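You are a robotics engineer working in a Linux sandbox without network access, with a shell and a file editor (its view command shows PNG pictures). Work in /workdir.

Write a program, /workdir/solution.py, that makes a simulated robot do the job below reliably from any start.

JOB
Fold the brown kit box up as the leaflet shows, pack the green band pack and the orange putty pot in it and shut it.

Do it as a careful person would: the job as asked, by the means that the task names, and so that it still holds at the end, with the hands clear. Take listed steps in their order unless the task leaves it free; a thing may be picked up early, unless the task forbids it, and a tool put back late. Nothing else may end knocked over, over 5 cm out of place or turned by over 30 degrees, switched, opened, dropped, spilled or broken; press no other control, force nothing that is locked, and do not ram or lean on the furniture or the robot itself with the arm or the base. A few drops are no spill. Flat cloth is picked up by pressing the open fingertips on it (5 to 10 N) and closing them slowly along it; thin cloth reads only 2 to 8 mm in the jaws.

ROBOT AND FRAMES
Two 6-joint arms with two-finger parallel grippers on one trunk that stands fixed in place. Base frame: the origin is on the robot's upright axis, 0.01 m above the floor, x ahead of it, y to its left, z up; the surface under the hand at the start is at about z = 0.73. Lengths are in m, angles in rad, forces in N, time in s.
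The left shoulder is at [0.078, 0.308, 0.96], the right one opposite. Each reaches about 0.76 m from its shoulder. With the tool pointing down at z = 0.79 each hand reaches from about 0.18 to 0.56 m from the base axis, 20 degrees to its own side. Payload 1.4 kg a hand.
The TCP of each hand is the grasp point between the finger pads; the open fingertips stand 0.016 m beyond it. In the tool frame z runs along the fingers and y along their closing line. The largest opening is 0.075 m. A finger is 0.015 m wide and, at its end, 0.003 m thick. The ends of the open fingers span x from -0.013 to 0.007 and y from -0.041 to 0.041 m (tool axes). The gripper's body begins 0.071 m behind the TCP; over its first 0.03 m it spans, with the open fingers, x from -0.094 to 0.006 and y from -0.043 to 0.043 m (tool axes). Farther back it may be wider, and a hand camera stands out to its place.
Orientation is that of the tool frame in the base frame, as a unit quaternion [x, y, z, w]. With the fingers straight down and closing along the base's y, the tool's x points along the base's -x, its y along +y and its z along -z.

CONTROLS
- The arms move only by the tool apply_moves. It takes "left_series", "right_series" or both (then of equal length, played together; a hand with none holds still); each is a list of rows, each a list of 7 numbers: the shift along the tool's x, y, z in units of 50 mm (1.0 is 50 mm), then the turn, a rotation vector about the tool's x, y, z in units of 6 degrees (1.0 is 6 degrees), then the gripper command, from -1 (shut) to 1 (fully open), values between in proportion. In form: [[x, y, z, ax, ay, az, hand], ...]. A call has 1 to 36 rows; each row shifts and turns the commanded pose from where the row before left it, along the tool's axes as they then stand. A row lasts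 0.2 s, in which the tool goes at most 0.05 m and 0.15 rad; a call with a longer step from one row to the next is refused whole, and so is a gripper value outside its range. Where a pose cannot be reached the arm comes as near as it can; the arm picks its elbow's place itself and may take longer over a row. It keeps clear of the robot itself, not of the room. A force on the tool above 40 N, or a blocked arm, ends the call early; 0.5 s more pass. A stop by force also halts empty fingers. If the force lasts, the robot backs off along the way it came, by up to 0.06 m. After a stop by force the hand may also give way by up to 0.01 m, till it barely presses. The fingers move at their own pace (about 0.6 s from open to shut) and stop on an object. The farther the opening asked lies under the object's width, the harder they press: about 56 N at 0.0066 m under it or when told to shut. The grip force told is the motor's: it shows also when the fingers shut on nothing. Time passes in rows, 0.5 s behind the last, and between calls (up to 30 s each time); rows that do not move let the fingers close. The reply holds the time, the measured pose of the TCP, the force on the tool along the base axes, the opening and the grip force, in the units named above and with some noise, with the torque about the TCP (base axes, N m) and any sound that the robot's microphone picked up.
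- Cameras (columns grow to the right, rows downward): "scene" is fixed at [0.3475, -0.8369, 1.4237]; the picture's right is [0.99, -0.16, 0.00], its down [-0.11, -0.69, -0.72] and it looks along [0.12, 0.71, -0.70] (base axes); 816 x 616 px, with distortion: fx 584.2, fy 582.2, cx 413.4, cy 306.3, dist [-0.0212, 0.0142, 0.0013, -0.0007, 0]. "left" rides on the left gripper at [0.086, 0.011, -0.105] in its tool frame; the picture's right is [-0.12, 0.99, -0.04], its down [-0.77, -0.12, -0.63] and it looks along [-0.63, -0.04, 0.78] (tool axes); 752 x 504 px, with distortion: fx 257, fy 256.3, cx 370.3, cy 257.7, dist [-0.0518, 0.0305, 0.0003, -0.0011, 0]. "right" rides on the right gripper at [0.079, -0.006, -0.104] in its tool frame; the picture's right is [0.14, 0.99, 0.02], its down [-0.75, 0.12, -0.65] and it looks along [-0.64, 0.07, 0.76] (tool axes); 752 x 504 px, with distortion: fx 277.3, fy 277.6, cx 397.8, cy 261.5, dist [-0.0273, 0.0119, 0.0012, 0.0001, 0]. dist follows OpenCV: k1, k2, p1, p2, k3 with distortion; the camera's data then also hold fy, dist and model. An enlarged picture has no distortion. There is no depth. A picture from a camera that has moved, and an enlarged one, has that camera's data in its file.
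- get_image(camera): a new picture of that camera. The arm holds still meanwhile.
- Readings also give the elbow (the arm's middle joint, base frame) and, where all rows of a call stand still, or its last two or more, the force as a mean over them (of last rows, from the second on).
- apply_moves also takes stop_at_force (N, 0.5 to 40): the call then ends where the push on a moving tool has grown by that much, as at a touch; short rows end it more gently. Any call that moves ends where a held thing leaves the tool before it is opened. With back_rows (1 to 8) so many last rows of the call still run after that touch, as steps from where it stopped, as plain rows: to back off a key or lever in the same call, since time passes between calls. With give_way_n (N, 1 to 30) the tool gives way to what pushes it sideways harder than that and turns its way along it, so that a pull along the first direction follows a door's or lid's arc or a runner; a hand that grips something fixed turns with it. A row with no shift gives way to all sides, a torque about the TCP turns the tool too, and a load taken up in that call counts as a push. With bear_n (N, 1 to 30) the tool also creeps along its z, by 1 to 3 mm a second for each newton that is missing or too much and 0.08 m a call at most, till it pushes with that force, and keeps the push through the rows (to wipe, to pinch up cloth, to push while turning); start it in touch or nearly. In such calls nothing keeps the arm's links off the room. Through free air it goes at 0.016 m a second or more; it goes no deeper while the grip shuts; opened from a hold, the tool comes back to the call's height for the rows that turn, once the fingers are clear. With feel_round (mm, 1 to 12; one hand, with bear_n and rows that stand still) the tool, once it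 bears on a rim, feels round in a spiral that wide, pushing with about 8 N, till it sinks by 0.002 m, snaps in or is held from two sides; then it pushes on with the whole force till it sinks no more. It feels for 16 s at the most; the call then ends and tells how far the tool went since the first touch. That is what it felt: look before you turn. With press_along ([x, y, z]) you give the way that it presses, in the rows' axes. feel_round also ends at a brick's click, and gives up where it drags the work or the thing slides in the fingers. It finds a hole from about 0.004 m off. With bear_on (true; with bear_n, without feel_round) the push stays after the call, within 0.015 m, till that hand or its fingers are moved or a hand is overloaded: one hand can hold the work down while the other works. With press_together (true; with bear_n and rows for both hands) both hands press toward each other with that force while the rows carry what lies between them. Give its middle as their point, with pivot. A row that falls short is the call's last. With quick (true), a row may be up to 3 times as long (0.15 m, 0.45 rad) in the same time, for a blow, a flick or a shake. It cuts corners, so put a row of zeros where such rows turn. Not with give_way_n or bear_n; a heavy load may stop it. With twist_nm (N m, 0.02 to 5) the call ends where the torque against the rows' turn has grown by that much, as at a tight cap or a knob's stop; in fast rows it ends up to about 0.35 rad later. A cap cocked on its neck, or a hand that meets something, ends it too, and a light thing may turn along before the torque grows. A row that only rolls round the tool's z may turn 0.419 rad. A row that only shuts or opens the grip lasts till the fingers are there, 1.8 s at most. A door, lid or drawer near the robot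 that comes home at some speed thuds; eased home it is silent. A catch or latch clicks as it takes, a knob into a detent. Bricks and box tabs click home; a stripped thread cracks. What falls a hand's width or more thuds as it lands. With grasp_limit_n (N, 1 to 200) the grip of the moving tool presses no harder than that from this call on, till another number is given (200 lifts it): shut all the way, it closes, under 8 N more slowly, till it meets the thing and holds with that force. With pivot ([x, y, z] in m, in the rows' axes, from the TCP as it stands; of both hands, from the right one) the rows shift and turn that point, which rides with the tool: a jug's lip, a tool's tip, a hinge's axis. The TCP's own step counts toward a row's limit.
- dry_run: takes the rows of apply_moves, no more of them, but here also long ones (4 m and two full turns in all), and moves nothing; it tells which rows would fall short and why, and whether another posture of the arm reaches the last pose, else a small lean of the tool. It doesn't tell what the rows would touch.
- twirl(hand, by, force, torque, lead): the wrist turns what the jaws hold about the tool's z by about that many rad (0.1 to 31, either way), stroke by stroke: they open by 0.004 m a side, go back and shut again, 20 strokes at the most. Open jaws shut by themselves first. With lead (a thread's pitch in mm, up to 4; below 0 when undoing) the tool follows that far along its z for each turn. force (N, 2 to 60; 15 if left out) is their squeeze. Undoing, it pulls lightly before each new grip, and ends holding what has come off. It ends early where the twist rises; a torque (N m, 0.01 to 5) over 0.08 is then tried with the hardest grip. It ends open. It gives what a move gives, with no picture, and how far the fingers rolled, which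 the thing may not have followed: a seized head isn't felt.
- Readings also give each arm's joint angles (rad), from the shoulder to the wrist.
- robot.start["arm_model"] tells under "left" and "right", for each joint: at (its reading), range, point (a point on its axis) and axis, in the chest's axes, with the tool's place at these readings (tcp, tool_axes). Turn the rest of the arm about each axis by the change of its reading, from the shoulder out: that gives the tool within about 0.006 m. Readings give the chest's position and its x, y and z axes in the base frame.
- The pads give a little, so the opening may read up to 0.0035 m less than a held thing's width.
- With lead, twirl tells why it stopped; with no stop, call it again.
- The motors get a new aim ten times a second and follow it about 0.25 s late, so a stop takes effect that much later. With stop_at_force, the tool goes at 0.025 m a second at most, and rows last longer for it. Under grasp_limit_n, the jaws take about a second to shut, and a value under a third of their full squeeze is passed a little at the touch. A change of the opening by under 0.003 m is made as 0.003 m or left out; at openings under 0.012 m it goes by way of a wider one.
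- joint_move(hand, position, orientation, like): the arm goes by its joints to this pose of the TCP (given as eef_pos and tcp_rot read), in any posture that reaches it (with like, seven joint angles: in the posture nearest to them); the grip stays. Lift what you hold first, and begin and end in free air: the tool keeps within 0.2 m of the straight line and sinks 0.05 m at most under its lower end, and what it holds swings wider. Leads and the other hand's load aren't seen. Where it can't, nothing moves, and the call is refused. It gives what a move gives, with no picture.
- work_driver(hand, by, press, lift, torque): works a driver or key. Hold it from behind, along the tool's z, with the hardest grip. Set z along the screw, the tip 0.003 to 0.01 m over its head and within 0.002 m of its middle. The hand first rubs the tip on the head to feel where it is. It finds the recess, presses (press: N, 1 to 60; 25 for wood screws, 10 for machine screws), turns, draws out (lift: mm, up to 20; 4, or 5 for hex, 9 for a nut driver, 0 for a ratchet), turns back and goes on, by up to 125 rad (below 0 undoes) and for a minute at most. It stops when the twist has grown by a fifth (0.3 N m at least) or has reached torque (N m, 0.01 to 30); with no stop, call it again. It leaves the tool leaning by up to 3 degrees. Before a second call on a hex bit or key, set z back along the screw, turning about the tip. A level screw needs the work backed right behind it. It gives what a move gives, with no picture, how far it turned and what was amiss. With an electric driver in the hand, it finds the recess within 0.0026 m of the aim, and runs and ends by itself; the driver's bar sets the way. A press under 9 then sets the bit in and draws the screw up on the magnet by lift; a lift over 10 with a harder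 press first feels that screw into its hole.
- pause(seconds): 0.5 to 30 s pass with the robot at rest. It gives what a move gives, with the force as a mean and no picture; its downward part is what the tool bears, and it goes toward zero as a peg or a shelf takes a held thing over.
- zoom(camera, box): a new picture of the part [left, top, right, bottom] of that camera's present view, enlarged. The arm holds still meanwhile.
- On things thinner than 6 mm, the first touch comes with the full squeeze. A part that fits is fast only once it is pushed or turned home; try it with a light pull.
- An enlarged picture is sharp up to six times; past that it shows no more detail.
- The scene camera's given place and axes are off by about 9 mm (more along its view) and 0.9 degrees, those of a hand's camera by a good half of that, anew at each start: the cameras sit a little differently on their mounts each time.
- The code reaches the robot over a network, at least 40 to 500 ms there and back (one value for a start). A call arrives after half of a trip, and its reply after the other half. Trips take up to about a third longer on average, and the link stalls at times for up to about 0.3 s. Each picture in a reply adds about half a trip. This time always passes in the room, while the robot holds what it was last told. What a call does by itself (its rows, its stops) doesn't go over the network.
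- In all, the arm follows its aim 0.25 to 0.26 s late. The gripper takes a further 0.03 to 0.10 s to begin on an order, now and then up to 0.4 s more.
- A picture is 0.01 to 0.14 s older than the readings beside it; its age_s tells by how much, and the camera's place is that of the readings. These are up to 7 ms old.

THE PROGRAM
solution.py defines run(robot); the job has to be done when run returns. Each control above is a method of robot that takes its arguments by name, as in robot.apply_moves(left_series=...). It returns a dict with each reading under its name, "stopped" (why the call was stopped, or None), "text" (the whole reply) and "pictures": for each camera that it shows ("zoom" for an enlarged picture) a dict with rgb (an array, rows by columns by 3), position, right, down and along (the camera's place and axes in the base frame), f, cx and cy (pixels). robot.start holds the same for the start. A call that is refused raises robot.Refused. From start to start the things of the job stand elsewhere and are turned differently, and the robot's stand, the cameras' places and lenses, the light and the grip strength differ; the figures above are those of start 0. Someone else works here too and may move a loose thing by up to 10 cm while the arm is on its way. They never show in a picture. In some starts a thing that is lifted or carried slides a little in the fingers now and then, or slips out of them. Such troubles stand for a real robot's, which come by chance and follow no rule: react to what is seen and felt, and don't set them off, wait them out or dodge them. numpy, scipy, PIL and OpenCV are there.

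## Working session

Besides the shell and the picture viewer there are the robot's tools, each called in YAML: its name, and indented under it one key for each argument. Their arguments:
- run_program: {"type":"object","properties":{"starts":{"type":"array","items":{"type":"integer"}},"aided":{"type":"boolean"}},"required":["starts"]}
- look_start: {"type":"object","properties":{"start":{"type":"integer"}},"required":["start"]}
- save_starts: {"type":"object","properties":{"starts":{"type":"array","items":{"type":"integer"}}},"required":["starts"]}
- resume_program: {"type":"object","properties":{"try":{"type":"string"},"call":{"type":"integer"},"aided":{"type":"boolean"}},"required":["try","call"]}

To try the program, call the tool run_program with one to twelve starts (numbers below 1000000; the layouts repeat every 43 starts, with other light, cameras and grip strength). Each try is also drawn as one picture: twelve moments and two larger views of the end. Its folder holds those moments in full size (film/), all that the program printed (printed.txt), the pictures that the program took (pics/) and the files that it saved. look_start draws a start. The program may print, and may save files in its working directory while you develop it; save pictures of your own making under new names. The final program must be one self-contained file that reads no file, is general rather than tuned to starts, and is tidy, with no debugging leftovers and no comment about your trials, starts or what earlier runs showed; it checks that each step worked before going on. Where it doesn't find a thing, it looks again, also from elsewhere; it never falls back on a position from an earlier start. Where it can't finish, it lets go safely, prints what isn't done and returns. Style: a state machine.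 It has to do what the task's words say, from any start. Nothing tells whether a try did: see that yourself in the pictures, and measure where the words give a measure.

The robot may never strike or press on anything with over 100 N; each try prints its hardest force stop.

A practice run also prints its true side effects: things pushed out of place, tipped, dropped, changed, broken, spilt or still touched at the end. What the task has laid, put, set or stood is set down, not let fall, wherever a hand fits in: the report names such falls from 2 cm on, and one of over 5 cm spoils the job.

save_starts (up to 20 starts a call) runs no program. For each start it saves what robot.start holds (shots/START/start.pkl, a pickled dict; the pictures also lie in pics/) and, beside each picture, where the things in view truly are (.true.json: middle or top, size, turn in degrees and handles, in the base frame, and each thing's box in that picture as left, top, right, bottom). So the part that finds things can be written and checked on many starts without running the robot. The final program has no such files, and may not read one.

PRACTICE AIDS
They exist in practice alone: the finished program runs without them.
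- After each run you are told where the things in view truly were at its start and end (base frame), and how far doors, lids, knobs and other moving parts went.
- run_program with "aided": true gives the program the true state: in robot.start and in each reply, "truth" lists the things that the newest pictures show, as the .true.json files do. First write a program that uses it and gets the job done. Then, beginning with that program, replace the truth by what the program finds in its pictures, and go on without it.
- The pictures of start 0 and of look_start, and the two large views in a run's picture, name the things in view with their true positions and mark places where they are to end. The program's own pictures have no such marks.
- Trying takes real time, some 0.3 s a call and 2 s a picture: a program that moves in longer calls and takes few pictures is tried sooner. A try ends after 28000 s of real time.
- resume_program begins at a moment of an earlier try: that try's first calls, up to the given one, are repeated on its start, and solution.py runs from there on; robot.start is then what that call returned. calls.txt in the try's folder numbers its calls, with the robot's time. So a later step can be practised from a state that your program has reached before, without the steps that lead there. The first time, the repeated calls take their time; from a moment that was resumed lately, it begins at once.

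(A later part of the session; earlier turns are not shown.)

```bash
cd /workdir && cat src/h_skills.py; cat fake.py
```

```text
# ----------------------------------------------------------------------------
# Handling card
# ----------------------------------------------------------------------------

PITCH = (-38, 38)
SIGNS = (1, -1)
ON_FLOOR = (-65, 65), (-65, 65)
ON_LID = (-65, 65), (-230, -160)
ANYWHERE = (-76, 76), (-200, 170)
ELASTIC = 11.5
ROLLING = [(74, 40, 15), (84, 48, 20), (88, 50, 42), (88, 45, 82), (90, 55, 125)]
UNROLLED = {"front": (13, 27, 41, 54), "rim": (28,), "inner": (12, 30, 48, 66)}


def off_line(stroke, hold):
    """The cost of the turning moment that a stroke's first push has about the holding fingers."""
    return abs((hold.spot - stroke.base.spot(0, stroke.along)) @ stroke.base.axis) * 0.025 * stroke.pushes


class Hands(Rig):
    """The ways in which the robot handles the box."""

    keep = 0.64

    def __init__(self, robot):
        super().__init__(robot)
        self.rehearsed = []

    def choose(self, *search):
        if self.rehearsed:
            log('planned', *self.rehearsed[0])
            return self.rehearsed.pop(0)
        room, plans = roomiest(*search)
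        if room < TIGHT:
            raise NoRoom("the hands have no room for the next step")
        return plans

    def families(self, kind, given, choices, bounds, boxes=None):
        """The families of plans of a kind: one for each combination of the choices."""
        boxes = [self.belief.box] if boxes is None else boxes

        @functools.lru_cache
        def spaces(hand, touching):
            return [self.space(hand, touching, True, box) for box in boxes]

        def stands(plan):
            return ((space, *stand) for space in spaces(plan.hand, plan.touching) for stand in plan.stands(space.box))

        return [(functools.partial(kind, *given, *choice), bounds, stands) for choice in itertools.product(*choices)]

    def holds(self, area, force, folds, kind=Hold):
        """The ways to hold the box down within an area, given in mm, among them the present hold."""
        area, found = np.array(area) * MM, []
        for hand in HANDS:
            way = area.mean(1) - apply(inverse(self.belief.box), SHOULDER[hand])[:2]
            bearing = bearing_of(way)
            lean = -unit(way) * np.interp(np.linalg.norm(way), (0.42, 0.65), (0, 30))
            bounds = [*area, (bearing - 120, bearing + 120), *((mid - 35, mid + 35) for mid in lean)]
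            found += self.families(kind, (hand, force, folds), [], bounds)
        if self.hold and (np.abs(self.hold.spot[:2] - area.mean(1)) < np.ptp(area, axis=1) / 2 + MM).all():
            self.hold.cost, self.hold.force, self.hold.folds = 0, force, folds
            found += self.families(lambda: self.hold, (), [], [])
        return found

    def home_in(self, hand, place):
        """Brings a hand to a place that is given relative to the box, and looks till it is there."""
        for _ in range(3):
            pose, gap = place(self.belief.box)
            self.travel(hand, pose, gap)
            self.look(hand)
            if np.linalg.norm(apply(place(self.belief.box)[0], TIP) - apply(pose, TIP)) < 6 * MM:
                return
        raise Trouble("the hand does not find its place over the box")

    def take_places(self, strokes, area, force, folds=()):
        """Chooses a stroke, holds the box down for it and brings the other hand over its start."""
        stroke, hold = self.choose(strokes, self.holds(area, force, folds), off_line)
        if hold is not self.hold:
            self.lift_off()
            self.hold_down(hold)
        self.home_in(stroke.hand, stroke.hover)
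        return stroke

    def hold_down(self, hold):
        hand = hold.hand
        self.park(OTHER[hand])
        self.home_in(hand, hold.hover)
        self.land(hand, self.belief.box @ hold.local)
        self.felt_height(hand, hold.tip, hold.height)
        self.hold, hold.pose = hold, self.belief.box @ hold.local
        self.move(hand, [self.brace(0 * Z)], 0.01)
        self.where(hand)
        self.belief.loosen_box(3 * MM, 1)

    def brace(self, push):
        """The holding hand's command against a push that is given in the box's frame."""
        hold = self.hold
        force = -0.7 * self.belief.box[:3, :3] @ (push * [1, 1, 0]) - hold.force * Z
        return pressing(hold.hand, hold.pose, force, hold.tip)

    def lift_off(self):
        if self.hold:
            hold, self.hold = self.hold, None
            pose = self.pose(hold.hand)
            self.move(hold.hand, [pose, hold.gap, hold.gap, shifted(pose, (hold.rise + 0.01) * Z)], 0.015)
            self.belief.loosen_box(4 * MM, 1.5)

    def lower(self, stroke):
        """Brings the fingers down beside the card."""
        hand, box = stroke.hand, self.belief.box
        trim = self.settle(hand, stroke.hover(box)[0])
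        self.move(hand, [shifted(stroke.hover(box, up)[0], trim) for up in (0.03, 0)], 0.015, stop_at_force=GUARD)
        if self.lag(hand)[2] > 6 * MM:
            raise Trouble("the fingers came down on the card")

    def work(self, stroke, stages, step=0.012):
        """Runs a stroke through these angles and forces, with the holding hand bracing against it."""
        box, rows = self.belief.box, []
        for angle, force in stages:
            rows.append({stroke.hand: stroke.command(box, angle, force),
                         self.hold.hand: self.brace(stroke.station(angle)[3] * force)})
        self.move_together(rows, step)

    def drive(self, stroke, angle, goal, force):
        """Takes a stroke on to the goal, pushing harder as long as the finger falls behind."""
        hand, most = stroke.hand, 2.5 * force + 1
        for _ in range(int((goal - angle) / 6) + 6):
            aim = min(angle + 16, goal)
            self.work(stroke, [((angle + aim) / 2, force), (aim, force)])
            angle, miss = stroke.progress(self.belief.box, self.pose(hand), self.gap(hand), aim)
            log('drive', round(aim), round(angle), round(force, 1), round(miss * 1000))
            ang(self,hand)
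            if angle > goal - 3 or miss > 0.4 * stroke.radius:
                break
            force = np.clip(force + 150 * stroke.radius * np.radians(aim - angle), 0, most)
        return angle, force

    def ease_off(self, stroke, angle, force, rest):
        """Lets the crease set, follows the card back to where it rests, and lifts the hand."""
        self.call("pause", seconds=4)
        self.where(stroke.hand)
        ang(self,stroke.hand)
        self.work(stroke, [(angle + (rest - angle) * share, min(force, 3) * (1 - share))
                           for share in np.linspace(0.1, 1, 7)], 0.02)
        self.move(stroke.hand, [stroke.clear(self.belief.box, rest, 10 * MM, up) for up in (0, stroke.lift)], 0.02)
        self.belief.loosen_box(4 * MM, 2)

    def rests(self, peaks):
        """Where creases come to rest after being folded to these angles."""
        return {name: max(angle - ELASTIC, 0) * self.keep for name, angle in peaks.items()}

    def pushes(self, kind, stages, hinges, keys, depth=0.0):
        panel = PANELS[hinges[-1]]
        edge = [(p - panel.hinge) @ panel.axis for p in panel.outline
                if (p - panel.hinge) @ panel.outward > panel.length - MM]
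        along = (-0.015, 0.015) if hinges == FRONT else (min(edge) + 18 * MM, max(edge) - 18 * MM)
        return self.families(kind, (stages, hinges, keys, depth), [HANDS, SIGNS], [PITCH, along, (0.055 if hinges == LID else AJAR, OPEN)])

    def prise(self, hinges, keys, spots, force, peak=42):
        stages = [(angle, force) for angle in np.linspace(0, peak, 7)]
        stroke = self.take_places(self.pushes(Prise, stages[::6], hinges, keys), spots, 18 if hinges == LID else 24)
        hand, belief = stroke.hand, self.belief
        self.land(hand, stroke.hover(belief.box, 0)[0])
        tip = stroke.tip(stroke.gap)
        self.felt_height(hand, tip, -HALF_CARD)
        rows, inward = [], -stroke.base.outward
        for back, push in ((7 * MM, 0), (-PLAY, 3), (-PLAY, force + 1)):
            pose = stroke.clear(belief.box, 0, back)[0]
            rows.append({hand: pressing(hand, pose, belief.box[:3, :3] @ (push * inward - 3.5 * Z), tip),
                         OTHER[hand]: self.brace(push * inward)})
        self.move_together(rows, 0.01)
        self.where(hand)
        self.expected = stroke.angles(peak * 0.36)
        self.work(stroke, stages[1:], 0.025)
        self.ease_off(stroke, *stages[-1], peak * 0.36)
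        self.look(hand)

    def push(self, hinges, keys, spots, peak, force=7.5):
        belief = self.belief
        start = sum(belief.angles[name] for name in hinges)
        panel = PANELS[hinges[-1]]
        depth = apply(panel_frame(hinges[-1], belief.angles), panel.spot(panel.length))[2] - 2 * MM
        stages = [(start, force), (max(start, 90), 4), (peak, 4)]
        stroke = self.take_places(self.pushes(Push, stages, hinges, keys, depth), spots, 24)
        self.lower(stroke)
        self.expected = self.rests(stroke.angles(peak))
        if start < 60:
            self.work(stroke, [(angle, np.interp(angle, (25, 60), (force, force * 0.6)))
                               for angle in np.linspace(start, 60, 8)])
        self.where(stroke.hand)
        ang(self,stroke.hand)
        angle, force = self.drive(stroke, max(start, 60), peak, force * 0.45)
        self.ease_off(stroke, angle, force, sum(self.rests(stroke.angles(angle)).values()))
        self.look(stroke.hand)
        return angle

    def tuck(self, ear, spots, peak):
        belief, side = self.belief, PANELS[ear].parent
        start = belief.angles[ear]
        stages = [(start, 1), (max(start, 45), 2), (95, 1.5), (peak, 1.5)]
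        strokes = self.families(Tuck, (stages, ear, belief.angles[side]), [HANDS],
                                [(-30, 25), (-9, -2), (-20, 30), (AJAR, OPEN)])
        stroke = self.take_places(strokes, spots, 18)
        self.lower(stroke)
        self.expected = self.rests({ear: peak})
        if start < 50:
            self.work(stroke, [(angle, 1.5) for angle in np.linspace(start, 50, 8)], 0.012)
        self.where(stroke.hand)
        ang(self,stroke.hand)
        angle, force = self.drive(stroke, max(start, 50), peak, 1.2)
        self.ease_off(stroke, angle, force, self.rests({ear: angle})[ear])
        belief.expect(side, belief.angles[side], 4)
        self.look(stroke.hand)
        return angle

    def roll(self, spots):
        """Rolls the inner wall over the ears, and keeps it there till its tabs have clicked."""
        belief = self.belief
        clasp, chock = self.choose(
            self.families(Clasp, ("left",), [SIGNS], [(-20, 20), (-0.025, 0.025)]),
            self.families(Chock, ("right", 15), [], [(-0.065, 0.065), (-180, 180), (-35, 35), (-45, -10)]))
        now = np.array([belief.angles[name] for name in FRONT])
        taut = np.minimum(now / self.keep + ELASTIC, ROLLING[-1])
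        keys = [now, taut] + [np.maximum(taut, key) for key in ROLLING if (key > taut).any()]
        given = [(sum(now), 1), (150, 3), (185, 3), (270, 0)], keys, clasp.hand, clasp.flip, clasp.pitch, clasp.along
        stroke = self.take_places(self.families(Roll, given, [], [(-16, -8)]), spots, 18)
        self.lower(stroke)
        before, self.heard = belief.angles, ""
        try:
            self.roll_over(stroke, sum(now), np.clip(sum(taut), 150, 185))
            self.pinch(clasp)
            self.clinch(clasp, chock)
        except Trouble:
            for name in ROLLED:
                belief.expect(name, before[name], 4)
            self.expected = UNROLLED
            raise
        self.locked = tuple(ROLLED)
        for name in ROLLED:
            belief.expect(name, 89.5, 0.5)
        self.look(clasp.hand)

    def roll_over(self, stroke, start, taut):
        """Takes the inner wall down between the sides; where it jams on the ears, it eases off and tries harder."""
        hand, box = stroke.hand, self.belief.box
        self.work(stroke, [(angle, np.interp(angle, (start, taut), (1, 3))) for angle in np.linspace(start, taut, 9)])
        self.where(hand)
        fine(self,hand,*ROLLED)
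        for most in (14, 18, 22, 25):
            angle, force = taut, 3.5
            while angle < 240 and force < most:
                aim = angle + 12
                self.work(stroke, [(aim, force)], 0.008)
                angle, miss = stroke.progress(box, shifted(self.pose(hand), 0.35 * MM * force * Z), self.gap(hand), aim)
                log('drive', round(aim), round(angle), round(force, 1), round(miss * 1000))
                if miss > 16 * MM:
                    raise Trouble("the finger has slipped off the inner wall")
                force = max(force + 0.3 * (aim - angle - 3), 1)
            fine(self,hand,*ROLLED)
            if angle >= 240:
                return
            self.work(stroke, [(angle, 3), (170, 1), (155, 0), (155, 0)], 0.008)
            self.where(hand)
            taut = 150
        raise Trouble("the inner wall jams")

    def pinch(self, clasp):
        hand = clasp.hand
        for name, value in ROLLED.items():
            self.belief.expect(name, value, 2)
        self.move_together([{hand: (clasp.pose(self.belief.box), 0.012), OTHER[hand]: self.brace(0 * Z)}],
                           0.008, grasp_limit_n=16)
        self.move(hand, [SHUT, SHUT])
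        self.where(hand)
        fine(self,hand,*ROLLED)
        if not 4 * MM < self.gap(hand) < 18 * MM or np.linalg.norm(self.lag(hand)) > 15 * MM:
            raise Trouble("the jaws do not hold the rolled wall")

    def bear_down(self, hand, pose, forces):
        self.move(hand, [pressing(hand, shifted(pose, -0.2 * MM * force * Z), -force * Z) for force in forces], 0.008)

    def clinch(self, clasp, chock):
        """One hand keeps the foot of the inner wall in while the other presses the tabs into their slots."""
        belief, hand, other = self.belief, clasp.hand, chock.hand
        self.lift_off()
        self.home_in(other, chock.hover)
        self.land(other, belief.box @ chock.local)
        onward = belief.box[:3, 1]
        seat = shifted(belief.box @ chock.local, (chock.slack + PLAY) * onward)
        seating = [pressing(other, seat, 3 * onward - down * Z, chock.tip) for down in (2, 2, chock.force)]
        self.move(other, seating, 0.006)
        self.where(other)
        self.move(hand, [0.03, 0.03, clasp.pose(belief.box, 0.055)], 0.02, grasp_limit_n=200)
        belief.loosen_box(4 * MM, 2)
        press, _ = self.choose(self.families(Press, (hand, 27), [], [(-0.05, 0.05), (-180, 180), (-30, 30), (-10, 35)]),
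                            self.families(lambda: chock, (), [], []))
        self.home_in(hand, press.hover)
        fine(self,hand,*FRONT)
        pose = belief.box @ press.local
        pose = shifted(pose, self.settle(hand, shifted(pose, 9 * MM * Z)))
        for _ in range(4):
            self.bear_down(hand, pose, (3, 12, 20, press.force))
            self.where(hand, other)
            fine(self,hand,*FRONT)
            eased = self.pose(other)
            self.move(other, [eased, shifted(eased, 6 * MM * Z - 8 * MM * onward)], 0.005)
            if "click" in self.heard:
                break
            self.bear_down(hand, pose, (8,))
            self.move(other, seating, 0.006)
        self.move(hand, [pose, press.hover(belief.box)], 0.012)
        self.move(other, [shifted(chock.hover(belief.box)[0], -5 * MM * onward)], 0.012)
        belief.loosen_box(5 * MM, 2)
        if "click" not in self.heard:
            raise Trouble("the tabs have not clicked")

    def pokes(self, keys, hand, gap=SHUT):
        return self.families(Poke, (keys, gap, hand), [SIGNS], [PITCH, (-0.03, 0.03), (-0.7, 0.7)])

    def follow(self, poke, first, last, step=0.015):
        self.move(poke.hand, [poke.command(self.belief.box, *stage) for stage in poke.leg(first, last)], step)

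    def raise_back(self):
        """Swings the lid up from under its edge, slides down behind it and pushes the back wall upright."""
        belief = self.belief
        now = *_, flap = [belief.angles[name] for name in COVER]
        _, y, z = apply(panel_frame("lid", belief.angles), PANELS["flap"].hinge) / MM
        keys = [("floor", y - 32, -max(z - 18, 12), now, -28, 0), ("lid", 140, 17, now, -32, 1.5),
                ("lid", 134, 10, (4, 30, flap), -35, 1), ("lid", 131, 0, (14, 34, flap), -50, 0.6),
                ("lid", 131, 0, (19, 37, flap), -62, 0.4), ("lid", 30, 0, (22, 46, flap), -62, 0.5),
                ("lid", 8, 0, (55, 32, flap), -58, 1), ("back", 44, 0, (72, 28, flap), -50, 1.5),
                ("back", 44, -4, (91, 28, flap), -35, 3), ("back", 50, 0, (55, 25, flap), -55, 0),
                ("floor", -200, -65, (45, 22, flap), -45, 0)]
        poke, clamp = self.choose(self.pokes(keys, "right"), self.families(
            Clamp, ({"back": 91, "lid": 29}, "left"), [SIGNS], [PITCH, (-0.05, 0.05), (0, 30)]))
        self.lift_off()
        self.park("right")
        self.home_in("left", clamp.hover)
        clamp.pose = shifted(belief.box @ clamp.local, self.settle("left", clamp.hover(belief.box)[0]))
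        self.move("left", [clamp.pose, SHUT, SHUT], 0.012, grasp_limit_n=8)
        self.hold = clamp
        self.home_in("right", poke.hover)
        self.lower(poke)
        self.expected = {"back": 42, "lid": 22}
        self.follow(poke, 0, 5)
        fine(self,'right',*COVER)
        self.follow(poke, 5, 8)
        self.call("pause", seconds=4)
        fine(self,'right',*COVER)
        self.follow(poke, 8, 10)
        self.lift_off()
        belief.loosen_box(8 * MM, 3)
        self.look("left", "right")

    def shut_lid(self):
        """One hand brings the lid over and then backs the box; the other bends the flap in and presses the lid home."""
        belief = self.belief
        now = *_, flap = [belief.angles[name] for name in COVER]
        over, bent, entered = (90, 65, flap), (90, 65, 115), (90, 77, 106)
        lean = min(sum(now[:2]) - 118, -36)
        back_keys = [("lid", 70, 25, now, lean, 0), ("lid", 70, 0, now, lean, 0.3),
                     ("lid", 70, 0, (86, max(now[1], 44), flap), -36, 0.6),
                     ("lid", 70, 0, over, -33, 0.8), ("lid", 70, 0, entered, -28, 2.5),
                     ("lid", 70, 0, (90, 91, 90), -20, 6), ("lid", 70, 60, (90, 90, 90), -20, 0)]
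        front_keys = [("flap", 28, 15, over, 25, 0), ("flap", 28, 0, over, 25, 0.5), ("flap", 28, 0, bent, 30, 2),
                      ("flap", 23, 0, entered, 30, 2), ("flap", 15, 25, entered, 25, 0)]
        back, = self.choose(self.pokes(back_keys, "right", OPEN))
        front, = self.choose(self.pokes(front_keys, "left"))
        self.park("left")
        self.home_in("right", back.hover)
        self.follow(back, 0, 3)
        trim = 0 * Z
        for _ in range(3):
            for name, angle in zip(COVER, over):
                belief.expect(name, angle, 4)
            belief.loosen_box(6 * MM, 2)
            self.home_in("left", front.hover)
            short = sum(over[:2]) - belief.angles["back"] - belief.angles["lid"]
            if abs(short) < 2:
                break
            trim = trim - np.radians(short) * 0.06 * Z
            self.move("right", [shifted(back.command(belief.box, 3, 0.8)[0], trim)], 0.01)

        def backing(number, push):
            pose, _ = back.command(belief.box, *back.leg(number, number)[0])
            return pressing("right", shifted(pose, trim), 0.7 * push * belief.box[:3, 1])

        for k in (0,1,2):
            self.move_together([{"left": front.command(belief.box, number, force), "right": backing(max(number + 1, 3), force)}
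                                for number, force in front.leg(k, k+1)], 0.008)
            log((apply(inverse(belief.box)@self.pose('left'),TIP)-front.station(k+1)[0])*1000,(apply(inverse(belief.box)@self.pose('right'),back.tip(OPEN))-back.station(max(3,k+2))[0])*1000)
            fine(self,'left',*COVER)
        self.move_together([{"left": front.command(belief.box, 4, 0), "right": backing(4, 0)}], 0.008)
        fine(self,'left',*COVER)
        self.follow(back, 4, 5, 0.008)
        fine(self,'left',*COVER)
        self.follow(back, 5, 6, 0.01)
        belief.loosen_box(8 * MM, 3)
        for name, angle in zip(COVER, (60, 45, flap)):
            belief.expect(name, angle, 5)
        self.expected = dict(zip(COVER, (85, 85, 86)))
        self.look("left", "right")

    def sweep(self, covered):
        """Pushes a cloth off these points of the card, while the other hand holds the blank."""
        belief = self.belief
        x, y, _ = apply(inverse(belief.box), covered).T
        sweeps = self.families(Sweep, ((np.clip(x.mean(), -0.06, 0.06), y.max() + 14 * MM), np.ptp(y) + 16 * MM),
                               [(-90, 90)], [(5, 35)])
        sweep, hold = self.choose(sweeps, self.holds(ON_FLOOR, 15, ()))
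        self.hold_down(hold)
        self.home_in(sweep.hand, sweep.hover)
        start, way = shifted(self.land(sweep.hand, belief.box @ sweep.local), 3 * MM * Z), -belief.box[:3, 1]
        behind = 0
        for distance in sweep.length * np.array([0, 0.4, 0.6, 0.8, 0.9, 1, 1, 1]):
            pose = shifted(start, distance * way)
            self.move(sweep.hand, [pressing(sweep.hand, pose, min(100 * behind, 5) * way)], 0.006)
            self.where(sweep.hand)
            behind += (apply(pose, TIP) - apply(self.pose(sweep.hand), TIP)) @ way
        self.move(sweep.hand, [start, sweep.hover(belief.box)], 0.015)
        self.lift_off()

    def shift(self, walls, stand):
        """Slides the box to another stand by one of its upright walls."""
        belief, goal = self.belief, self.belief.box_at(stand)
        self.lift_off()
        grip, = self.choose(self.families(Grip, (), [walls, HANDS, SIGNS], [(-48, 48), (-0.055, 0.055)], [belief.box, goal]))
        hand = grip.hand
        self.park(OTHER[hand])
        self.home_in(hand, grip.hover)
        box = belief.box
        self.move(hand, [grip.pose(box, 6 * MM, 0.04), grip.pose(box, 6 * MM), (grip.pose(box), SHUT), SHUT],
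                  0.015, grasp_limit_n=30)
        self.where(hand)
        self.move(hand, [grip.pose(blend(box, goal, share), 0, 2 * MM) for share in np.linspace(0, 1, 6)]
                  + [grip.pose(goal), (grip.pose(goal, 6 * MM), AJAR), AJAR, grip.pose(goal, 6 * MM, 0.06)], 0.012)
        belief.expect_box(*stand, 6 * MM, 3)
        self.look(hand, "scene")

    def viewpoint(self, hand, target, turn, sway, height):
        peer, = self.choose(self.families(Peer, (hand, target, turn, sway, height), [], [(-0.05, 0.15), (5, 38), (0, 0.08)]))
        return peer.pose

    def calibrate(self, hand):
        self.park(OTHER[hand])
        views = []
        for spot, turn, sway, height in (((0, 0, 0), 70, 15, 0.16), ((0.04, 0, 0), 0, 0, 0.19),
                                         ((0.06, 0.04, 0), -70, -15, 0.1)):
            self.travel(hand, self.viewpoint(hand, apply(self.belief.box, spot), turn, sway, height), OPEN)
            views.append(self.picture(hand))
        find_fingertips(self.belief, hand, views)
        for view in views:
            self.take_in([view], {})
        return views
"""offline kinematic stand-in: python3 fake.py starts... (uses solution.py); no physics, no vision"""
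import os;os.environ["OMP_NUM_THREADS"]=os.environ["OPENBLAS_NUM_THREADS"]="1"
import sys,pickle,glob,json,os,time
import numpy as np
from scipy.spatial.transform import Rotation as Ro
def load(s):
    os.makedirs(f'/workdir/tmp/fake{s}',exist_ok=True);os.chdir(f'/workdir/tmp/fake{s}')
    G={'__name__':'sol'};exec(compile(open('/workdir/solution.py').read(),'/workdir/solution.py','exec'),G)
    st=pickle.load(open(f'/workdir/shots/{s}/start.pkl','rb'));T={}
    for f in glob.glob(f'/workdir/shots/{s}/pics/*.true.json'):
        d=json.load(open(f))
        for t in (d if isinstance(d,list) else d.get('things',d)): T[t['name']]=t
    st['truth']=list(T.values())
    class R:
        start=st;Refused=BlockingIOError
        def __init__(s): s.r={k:v for k,v in st.items() if k!='truth'};s.r['text']='';s.r['stopped']=None;s.r['pictures']=dict(st['pictures'],zoom=st['pictures']['scene'])
        def apply_moves(s,**a):
            s.r=dict(s.r)
            for h in('left','right'):
                rows=a.get(h+'_series',[])
                for row in rows:
                    assert np.linalg.norm(row[:3])<=1.001 and np.linalg.norm(row[3:6])*6<=8.6,row
                    q=Ro.from_quat(s.r[h+'_tcp_rot']);s.r[h+'_eef_pos']=s.r[h+'_eef_pos']+q.apply(row[:3])*.05
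                    s.r[h+'_tcp_rot']=(q*Ro.from_rotvec(np.radians(row[3:6])*6)).as_quat();s.r[h+'_finger_gap']=(row[6]+1)/2*.075
                    if (lambda q,st:st<-.004 or (q<G['JOINT_LOW']-.02).any() or (q>G['JOINT_HIGH']+.02).any())(*G['solve_joints'](h,G['frame'](Ro.from_quat(s.r[h+'_tcp_rot']).as_matrix(),s.r[h+'_eef_pos']))): G['log']('FAKE SHORT',h,G['solve_joints'](h,G['frame'](Ro.from_quat(s.r[h+'_tcp_rot']).as_matrix(),s.r[h+'_eef_pos'])))
                if rows: n=len(rows)
            s.r['time_s']=round(s.r['time_s']+n*.2+1,1);return s.r
        def get_image(s,**a): return s.r
        zoom=pause=get_image
    G['fit_box']=lambda b,v,*a,**k:[(100,100)]*len(v);G['find_fingertips']=lambda *a:True;G['save']=lambda *a:0
    Rig=G['Rig'];Rig.picture=lambda s,n:s.scene
    Rig.land=lambda s,h,p,*a,**k:s.move(h,[p]);Rig.felt_height=lambda *a:0
    G['FAKE']=True;G['START']=s
    if os.path.exists('/workdir/exp/fakehooks.py'): exec(compile(open('/workdir/exp/fakehooks.py').read(),'/workdir/exp/fakehooks.py','exec'),G)
    return G,R()
def one(s):
    G,r=load(s);t=time.time();G['run'](r);G['_log'].close()
    L=open('log.txt').read().split('\n')
    rooms=[l.split()[2:4] if ' roomiest ' in l else l.split()[-2:] for l in L if ' stand ' in l or ' roomiest ' in l and 'Grip' not in l and 'Peer' not in l]
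    out=f"{s} cpu{time.time()-t:.0f} t{r.r['time_s']:.0f} n{G['_N'][0]} short{sum('FAKE SHORT' in l for l in L)} shifts{sum('Grip' in l for l in L)} "+' '.join(f'{float(x):.0f}' for x,c in rooms)
    if any('Traceback' in l for l in L): out+='\n   '+' > '.join(l.split(', ')[-1][3:]+':'+l.split(', ')[-2][5:] for l in L if l.startswith('  File'))+' '+[l for l in L if l.strip()][-1]
    return out+"".join("\n   "+' '.join(l.split())[:190] for l,m in zip(L,L[1:]) if " roomiest -" in l and float(l.split()[2])<-3 or 'TROUBLE' in l and 'no room' not in l)
if __name__=='__main__':
    from multiprocessing import Pool
    for o in Pool(2).imap(one,[int(a) for a in sys.argv[1:]] or range(20)): print(o,flush=True)
```

```bash
cd /workdir && sed -i 's/Rig.land=lambda s,h,p,\*a,\*\*k:s.move(h,\[p\]);/Rig.land=lambda s,h,p,*a,**k:s.move(h,[p]) or p;/' fake.py && cat exp/job.py exp/fakehooks.py exp/harness.py && ./mk exp/job.py && time PACK=0,0,0 ./F 12 10 3 7
```

```text
VERB=0
import glob
_gap=Rig.gap
Rig.gap=lambda s,h:max(_gap(s,h),.0045,getattr(s,'_w',{}).get(h,0))
def _take_in(s,views,folds,u=0):
    for n,a in folds.items(): s.belief.expect(n,90 if folds.get('lid')==85 else a,1)
    for n in HINGES: s.belief.expect(n,s.belief.angles[n],1)
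    s.expected={}
Rig.take_in=_take_in;fine=ang=lambda *a:0
def _survey(s):
    T=_truth(s.robot.start);g=restore(s.robot,sorted(glob.glob(f'/workdir/runs/071_start{START}/ck0[012]*'))[0][14:]);s.belief=g.belief
    s.map=TableMap(g.belief,g.views) if hasattr(g,'views') else g.map;s.obstacles=dict(s.map.pieces)
    for it in s.items: t=T[it.name];it.pose=frame(spin(Z,t['yaw']),(*t['centre'][:2],s.table+.01));s.sight(it,[0])
    for h in HANDS: s.park(h)
    if os.environ.get('PACK'):
        dx,dy,dt=eval(os.environ['PACK'])
        for it in s.items: it.pose=shifted(it.pose,np.array([dx,dy,0])*MM)@frame(spin(Z,dt));s.sight(it,[0])
        s.locked=tuple(ROLLED)
        for n in HINGES: s.belief.expect(n,{'back':42,'lid':22,'flap':68,'far wing':97,'near wing':97}.get(n,90),1)
        s.belief.expect_box(*[x for x,_ in zip(s.stands(LID_PLACE),'a')][0],MM,1)
        return s.pack
    return s.uncover
_survey.__doc__='s';Job.survey=_survey
def _find(it,b,m,v): return it.pose,1
Item.find=_find;report_item=lambda *a:0;Packer.check_grip=lambda s:0
_tk=Packer.take;_sd=Packer.set_down;_dr=Packer.nudge
def _take(s,t):
    it=t.item;s._w=dict.fromkeys(HANDS,it.size[1])
    try: _tk(s,t)
    finally: s._w={s.taken.hand:it.size[1]} if s.taken else {}
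def _set(s,*a): s._w={};_sd(s,*a)
def _nudge(s,n):
    _dr(s,n);n.item.pose=n.item.pose@frame(spin(Z,n.take.end))@swung(n.take.swing)
Packer.take=_take;Packer.set_down=_set;Packer.nudge=_nudge
_bd=Hands.bear_down
def _b(s,*a): _bd(s,*a);s.heard='click'
Hands.bear_down=_b


import pickle, os, time, traceback, copy, base64
np.set_printoptions(precision=1,suppress=True,linewidth=200)
VERB=1;SHOW=None
_log=open('log.txt','w');_N=[0];_T={}
def log(*a): print(f'#{_N[0]}',*a,file=_log,flush=True)
_NAMES={'right side':'near','left side':'far','back wall':'back','front wall':'front','wall top':'rim','inner wall':'inner','lid':'lid','lid flap':'flap','right lid wing':'near wing','left lid wing':'far wing','right back ear':'near back ear','left back ear':'far back ear','right front ear':'near front ear','left front ear':'far front ear','brown kit box':'B'}
def _short(n): return ''.join(w[0] for w in n.split()) if ' ' in n else n
_S={}
def _new(n,v):
    if abs(_S.get(n,0)-v)>2: _S[n]=v;return True
def _truth(r):
    T={}
    for t in r.get('truth') or []:
        n=t['name'].replace('brown kit box ','');T[_NAMES.get(n,n)]=t
    return T
_call=Rig.call
def call(self,control,**a):
    r=_call(self,control,**a);_N[0]+=1
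    if control in('get_image','zoom'): _T.update(_truth(r))
    elif control!='dry_run':
        ex=[l for l in r['text'].split('\n') if not l.startswith(('stops so','left_','right_','time_s','chest','left joints','right joints'))]
        if ex or r['stopped']: log('TEXT',r['stopped'],ex)
    return r
Rig.call=call
def where(self,*hands):
    Bi=inverse(self.belief.box)
    for h in hands: log(f't{self.reply["time_s"]}',h,'tip',apply(Bi@self.pose(h),TIP)*1000,'lag',Bi[:3,:3]@self.lag(h)*1000,'F',Bi[:3,:3]@self.reply[h+'_ft_force'],'gap',round(self.gap(h)*1000,1),self.reply[h+'_gripper_force'],'tilt',np.degrees((Bi@self.pose(h))[:2,2]*-1))
Rig.where=where
def _vget(self):
    d={k:v for k,v in self.__dict__.items() if k not in('smooth','debug','rgb','hidden','contrast')}
    d['jpg']=cv2.imencode('.jpg',self.rgb,[cv2.IMWRITE_JPEG_QUALITY,96,cv2.IMWRITE_JPEG_SAMPLING_FACTOR,cv2.IMWRITE_JPEG_SAMPLING_FACTOR_444])[1];d['hid']=cv2.imencode('.png',self.hidden)[1];return d
def _vset(d):
    v=View.__new__(View);d=dict(d);v.rgb=cv2.imdecode(d.pop('jpg'),1);v.hidden=cv2.imdecode(d.pop('hid'),0);v.__dict__.update(d);v.smooth=cv2.GaussianBlur(v.rgb.astype(np.float32),(0,0),0.8)+8;return v
def report(belief,views,folds,share,found):
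    pickle.dump(dict(belief=copy.deepcopy(belief.__dict__),views=[_vget(v) for v in views],truth=dict(_T),folds=folds),open(f'fit{_N[0]:03d}.pkl','wb'))
    A=found.angles
    s=' '.join(f"{_short(n)}={A[n]:.0f}"+(f"~{found.doubt(n):.0f}" if found.doubt(n)>3 else '')+(f"/{_T[n]['now']:.0f}" if n in _T else '') for n in HINGES if n in folds or n in _T and abs(A[n]-_T[n]['now'])>4)
    b=_T.get('B')
    log('fit',''.join(v.name[0] for v in views),f'{share:.2f}',(found.box[:2,3]*1000).round(0),f'{found.yaw:.0f}',*(['d',((found.box[:3,3]-b['centre'])*1000).round(0),round((found.yaw-b['yaw'])%360-180),f"tilt{b['tilt']}" if b['tilt'] else ''] if b else []),s,*_moved())
    _T.clear()
def _moved():
    t=_T.get('blue shorts')
    if t:
        c=np.array(t['centre'][:2])*1000;_S.setdefault('sh0',c)
        if np.abs(c-_S.setdefault('sh',c)).max()>4: _S['sh']=c;yield f"SHORTS {c-_S['sh0']}"
def report_item(item,pose,share):
    t=_T.get(item.name)
    if pose is not None: log('item',item.name[:5],round(share,2),(pose[:3,3]*1000).round(),round(bearing_of(pose[:3,0])),*([np.array(t['centre'])*1000,t['yaw'],t.get('tilt')] if t else []))
def checkpoint(g,state):
    g.state=state and state.__name__;g.__dict__.pop('survey',0);save(g,g.state)
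    if g.state==globals().get('UNTIL',0): raise SystemExit
class _P(pickle.Pickler):
    def persistent_id(s,o):
        if o is _ROBOT[0]: return ('robot',)
        if isinstance(o,View): return ('view',_vget(o))
        if isinstance(o,type) and globals().get(o.__name__) is o and o.__module__==__name__: return ('cls',o.__name__)
class _U(pickle.Unpickler):
    def persistent_load(s,p): return _ROBOT[0] if p[0]=='robot' else _vset(p[1]) if p[0]=='view' else globals()[p[1]]
_ROBOT=[None]
def save(obj,tag=''):
    with open(f'ck{_N[0]:03d}.pkl','wb') as f: _P(f).dump((obj,_N[0]))
    log('CK',tag,f't{obj.reply["time_s"]:.0f}')
def restore(robot,path):
    _ROBOT[0]=robot;obj,_N[0]=_U(open('/workdir/runs/'+path,'rb')).load();return obj
def run(robot):
    _ROBOT[0]=robot
    try: main(robot)
    except SystemExit: pass
    except Exception: log(traceback.format_exc())
def main(robot):
    if 'FAKE' in globals() or not CK: g=Job(robot)
    else:
        g=restore(robot,CK);g.call('pause',seconds=.5);g.survey=getattr(g,g.state)
    g.run()
def ang(g,*cams):
    if not VERB: return
    for c in cams: g.call('get_image',camera=c)
    s=' '.join(f"{_short(n)}={_T[n]['now']:.1f}" for n in HINGES if n in _T and _new(n,_T[n]['now']));_T.clear();log(f't{g.reply["time_s"]}',s)
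def fine(g,cam,*names):
    g.call('get_image',camera=cam);log('A',*(f"{_short(n)}={_T[n]['now']:.0f}" for n in names or FRONT+('near','far') if n in _T));_T.clear()
_REH=[0];_ri=Rehearsal.__init__
def _rinit(*a):
    _REH[0]=1
    try: _ri(*a)
    finally: _REH[0]=0
Rehearsal.__init__=_rinit
def log_team(teams):
    if not _REH[0] or 'FAKE' in globals() and teams and teams[0].room<0: log('rehearsed' if _REH[0] else 'roomiest', *(teams and (round(teams[0].room * 1000, 1), round(teams[0].cost * 1000), *teams[0].plans, *[why(o) for o in teams[0].options if teams[0].room < 0])))
def why(o):
    out=[]
    for k,(sp,pose,gap,an,*c) in enumerate(o.family[2](o.plan)):
        r=sp.rooms(pose,gap,an).min();i,j=np.unravel_index(sp.last.argmin(),sp.last.shape);q,m=sp.reach(pose);m=m.min();mc=min([sp.reach(x)[1].min()+.004 for x in c]+[1])
        if min(r,mc)<.003: out.append(f"{k}:{min(r,mc)*1000:.0f} "+('cmd' if mc<r else f'q{np.degrees(q).round()}' if m<=r else f"p{i}-{(list(PANELS)+list('P0123456789abcdefghijklmnopqrstuvwxyz'*9))[j]}" if sp.last.min()<=r else 'table'))
    return out
12 cpu11 t130 n59 short0 shifts0 4 4 7 -1 -1 7 3
10 cpu20 t231 n75 short0 shifts3 8 8 -4 -4 2 -4 2 2 3
3 cpu9 t132 n57 short0 shifts0 3 4 3 3 3 3
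7 cpu10 t157 n60 short0 shifts0 13 13 7 7 3
-- 12
stand [395 -4 3] 4.2 1;Take left green e180 s-55 t-12 l53 r-10 a-14 g74;Nudge left v21 t-1 l52;stand [395 -4 3] 4.1 1;Take left green e0 s0 t-13 l53 r-10 a-12 g75;7.2 12 Put left 34,-7 y-79 l35 r1;stand [395 -4 3] -1.1 1;stand [395 -4 3] -1.0 1;Take left orang e-191 s0 t5 l54 r-2 a-9 g75;6.7 12 Put left -28,-9 y-3 l35 r-0;stand [395 -4 3] 3.2 1;

-- 10
stand [385 -86 3] 7.7 0;Take right orang e77 s0 t1 l40 r-1 a-2 g75;7.5 7 Put right 36,-9 y-20 l28 r0;stand [385 -86 3] -4.1 0;stand [385 -86 3] -3.9 0;stand [ 385 -186 3] 2.1 0;Take right green e180 s-55 t-1 l53 r-3 a-24 g69;Nudge right v19 t64 l60;stand [385 -86 3] -3.7 0;stand [ 385 -186 3] 1.5 0;Take right green e0 s0 t-3 l53 r-3 a-24 g70;2.1 35 Put right -29,-9 y-79 l24 r-3;stand [385 -86 3] 3.0 0;

-- 3
stand [385 -11 3] 3.4 0;Take left orang e129 s0 t-4 l51 r2 a-3 g75;3.6 13 Put left 28,-9 y-0 l35 r1;stand [385 -11 3] 2.6 0;Take left green e0 s55 t1 l36 r-0 a-6 g68;Nudge left v-5 t-8 l44;stand [385 -11 3] 2.9 0;Take left green e0 s0 t1 l37 r0 a-3 g68;2.7 9 Put left -38,2 y-96 l35 r-1;stand [385 -11 3] 3.2 0;

-- 7
stand [343 -36 7] 12.6 2;Take right orang e-90 s0 t50 l15 r-1 a-1 g75;12.7 1 Put right 38,-4 y-3 l17 r-0;stand [343 -36 7] 7.1 2;Take right green e0 s0 t-2 l29 r-5 a-2 g69;7.1 10 Put right -34,9 y93 l14 r1;stand [343 -36 7] 2.8 2;

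real	0m30.573s
user	0m49.963s
sys	0m0.362s
```

```bash
cd /workdir && for p in 15,0,20 -10,20,-30; do PACK=$p ./F 12 10 3 5 | cut -c1-420; done; time python3 fake.py 1 7 12 10
```

```text
Not done: packing the band pack and the putty pot, and all that follows it (the hands have no room for the next step).
12 cpu72 t464 n100 short0 shifts0 1 1 7 -7 -7 -7 -7 -7 -7 -7 -7 -7 -60 -7 -7 -7 -7 -7 -7 -7 -7 -7 -7 -7 -7 -7 -7 -7 -7 -7 -7 -7 -7 -7 -60 -7 -60 -60 -7 -7 -7 -60 -60 -7 -7 -7 -7 -60 -7 -7 -7 -7 -7 -7 -7 -7 -7 -7 -7 -7 -7 -7 -7 -7 -7 -7 -8 -7 -7 -7 -7 -7 -7 -7 -7
10 cpu11 t176 n64 short0 shifts0 7 4 1 2 3 3
3 cpu10 t157 n60 short0 shifts0 3 4 3 3 3 3
5 cpu8 t125 n57 short0 shifts0 10 11 6 8 8 3
-- 12
stand [395 -4 3] 1.3 1;Take left green e0 s55 t10 l52 r5 a-1 g73;Nudge left v33 t60 l56;stand [395 -4 3] 1.4 1;Take left green e0 s0 t11 l52 r5 a-0 g74;7.3 11 Put left 33,-3 y-69 l35 r-0;stand [395 -4 3] -6.9 1;stand [395 -4 3] -6.8 1;stand [ 400 -103 3] -6.9 1;stand [391 57 3] -6.8 2;stand [ 403 -173 3] -6.9 1;stand [ 400 -103 28] -6.9 1;stand [ 403 -173 -22] -6.9 1;stand [ 406 -233 3] -6.8 1;TROUBLE the hands have 

-- 10
stand [385 -86 3] 7.3 0;Take right orang e57 s0 t-2 l44 r-0 a-3 g75;3.5 9 Put right 28,-14 y2 l35 r-0;stand [385 -86 3] 1.3 0;Take left green e0 s55 t-2 l53 r-3 a-28 g69;Nudge right v10 t78 l60;stand [385 -86 3] 1.5 0;Take left green e0 s0 t-1 l53 r-3 a-28 g68;3.4 24 Put left -37,-12 y-94 l32 r-0;stand [385 -86 3] 3.0 0;

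-- 3
stand [385 -11 3] 3.4 0;Take right orang e161 s0 t7 l52 r-2 a-8 g75;3.7 14 Put right 28,-11 y-0 l35 r0;stand [385 -11 3] 2.7 0;Take left green e0 s30 t2 l38 r0 a-2 g69;Nudge left v-6 t-3 l46;stand [385 -11 3] 2.8 0;Take left green e0 s0 t2 l39 r0 a-2 g69;2.9 9 Put left -38,2 y-97 l35 r-2;stand [385 -11 3] 3.2 0;

-- 5
stand [385 76 3] 10.0 0;Take left orang e-30 s0 t9 l30 r-1 a-2 g75;11.2 2 Put left 41,-4 y-2 l26 r0;stand [385 76 3] 6.1 0;Take left green e180 s55 t0 l30 r0 a-3 g68;Nudge left v-7 t-17 l36;stand [385 76 3] 7.5 0;Take left green e0 s0 t-1 l29 r-0 a-3 g68;7.7 3 Put left -30,4 y-94 l30 r-0;stand [385 76 3] 3.2 0;

12 cpu53 t267 n81 short0 shifts0 4 5 -6 -6 -4 -4 -6 -4 -5 -5 -6 -5 -4 -5 -4 -5 -5 -4 -5 -7 -4 -5 -4 -5 -6 -5 -60 -4 2 2 3
10 cpu14 t182 n65 short0 shifts2 8 8 -2 -2 2 1 3
3 cpu9 t130 n57 short0 shifts0 3 4 3 3 3 3
5 cpu7 t118 n54 short0 shifts0 8 15 7 7 3
-- 12
stand [395 -4 3] 3.5 1;Take left orang e-160 s0 t-2 l51 r-0 a-3 g75;5.1 11 Put left -29,-8 y-3 l35 r-0;stand [395 -4 3] -5.7 1;stand [395 -4 3] -5.6 1;stand [ 400 -103 3] -4.3 1;stand [391 57 3] -4.3 2;stand [ 403 -173 3] -5.9 1;stand [ 400 -103 28] -4.2 1;stand [ 403 -173 -22] -4.6 1;TROUBLE the hands have no room for the next step;stand [395 -4 3] -5.0 1;stand [395 -4 3] -5.5 1;stand [ 400 -103 3] -5.0 1;stand [391

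-- 10
stand [385 -86 3] 7.6 0;Take right orang e109 s0 t1 l40 r-0 a-2 g75;7.8 6 Put right 39,-8 y-7 l27 r-0;stand [385 -86 3] -1.7 0;stand [385 -86 3] -1.8 0;stand [ 385 -186 3] 1.9 0;Take right green e180 s0 t-9 l52 r-7 a-16 g73;0.8 27 Put right -25,-9 y-75 l30 r-2;stand [385 -86 3] 3.0 0;

-- 3
stand [385 -11 3] 3.3 0;Take left orang e-199 s0 t-1 l46 r1 a-3 g75;3.7 10 Put left 28,-11 y0 l35 r-1;stand [385 -11 3] 2.8 0;Take left green e180 s-55 t-2 l45 r-3 a0 g69;Nudge left v32 t-8 l42;stand [385 -11 3] 2.6 0;Take left green e0 s0 t-2 l45 r-4 a0 g69;2.9 11 Put left -37,5 y-104 l35 r-2;stand [385 -11 3] 3.2 0;

-- 5
stand [385 76 3] 8.5 0;Take left orang e20 s0 t18 l24 r-0 a-1 g75;14.6 1 Put left 39,-6 y-4 l24 r0;stand [385 76 3] 7.0 0;Take left green e0 s0 t-3 l32 r-6 a-4 g70;6.9 3 Put left -32,2 y-100 l30 r-0;stand [385 76 3] 3.2 0;

1 cpu103 t966 n356 short0 shifts3 1 1 10 7 12 7 9 18 1 1 13 2 3 6 12 10 3 6 12 11 16 -2 -2 -2 12 15 7 7 2
7 cpu176 t1043 n367 short0 shifts7 5 5 11 9 6 6 14 15 -12 -12 -4 -15 -14 -5 4 -11 -1 -11 -1 13 4 4 6 14 9 -17 7 10 10 6 16 -2 -1 12 13 7 8 3 3
   #125 TROUBLE the left arm finds no free way
   #344 TROUBLE the right arm finds no free way
12 cpu91 t877 n359 short0 shifts4 12 9 8 12 9 12 10 13 13 5 5 10 13 2 4 9 12 9 17 -2 -2 -2 4 4 7 -2 -2 -2 5 3
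10 cpu117 t972 n373 short0 shifts8 13 8 6 8 10 17 -7 -3 2 11 14 3 -0 7 12 8 5 6 7 10 15 -2 -2 -2 7 8 -2 -2 2 -2 2 2 3
real	4m53.551s
user	7m58.387s
sys	0m0.594s
```

```bash
cd /workdir && ./mk exp/job.py
```

```text
(no output)
```

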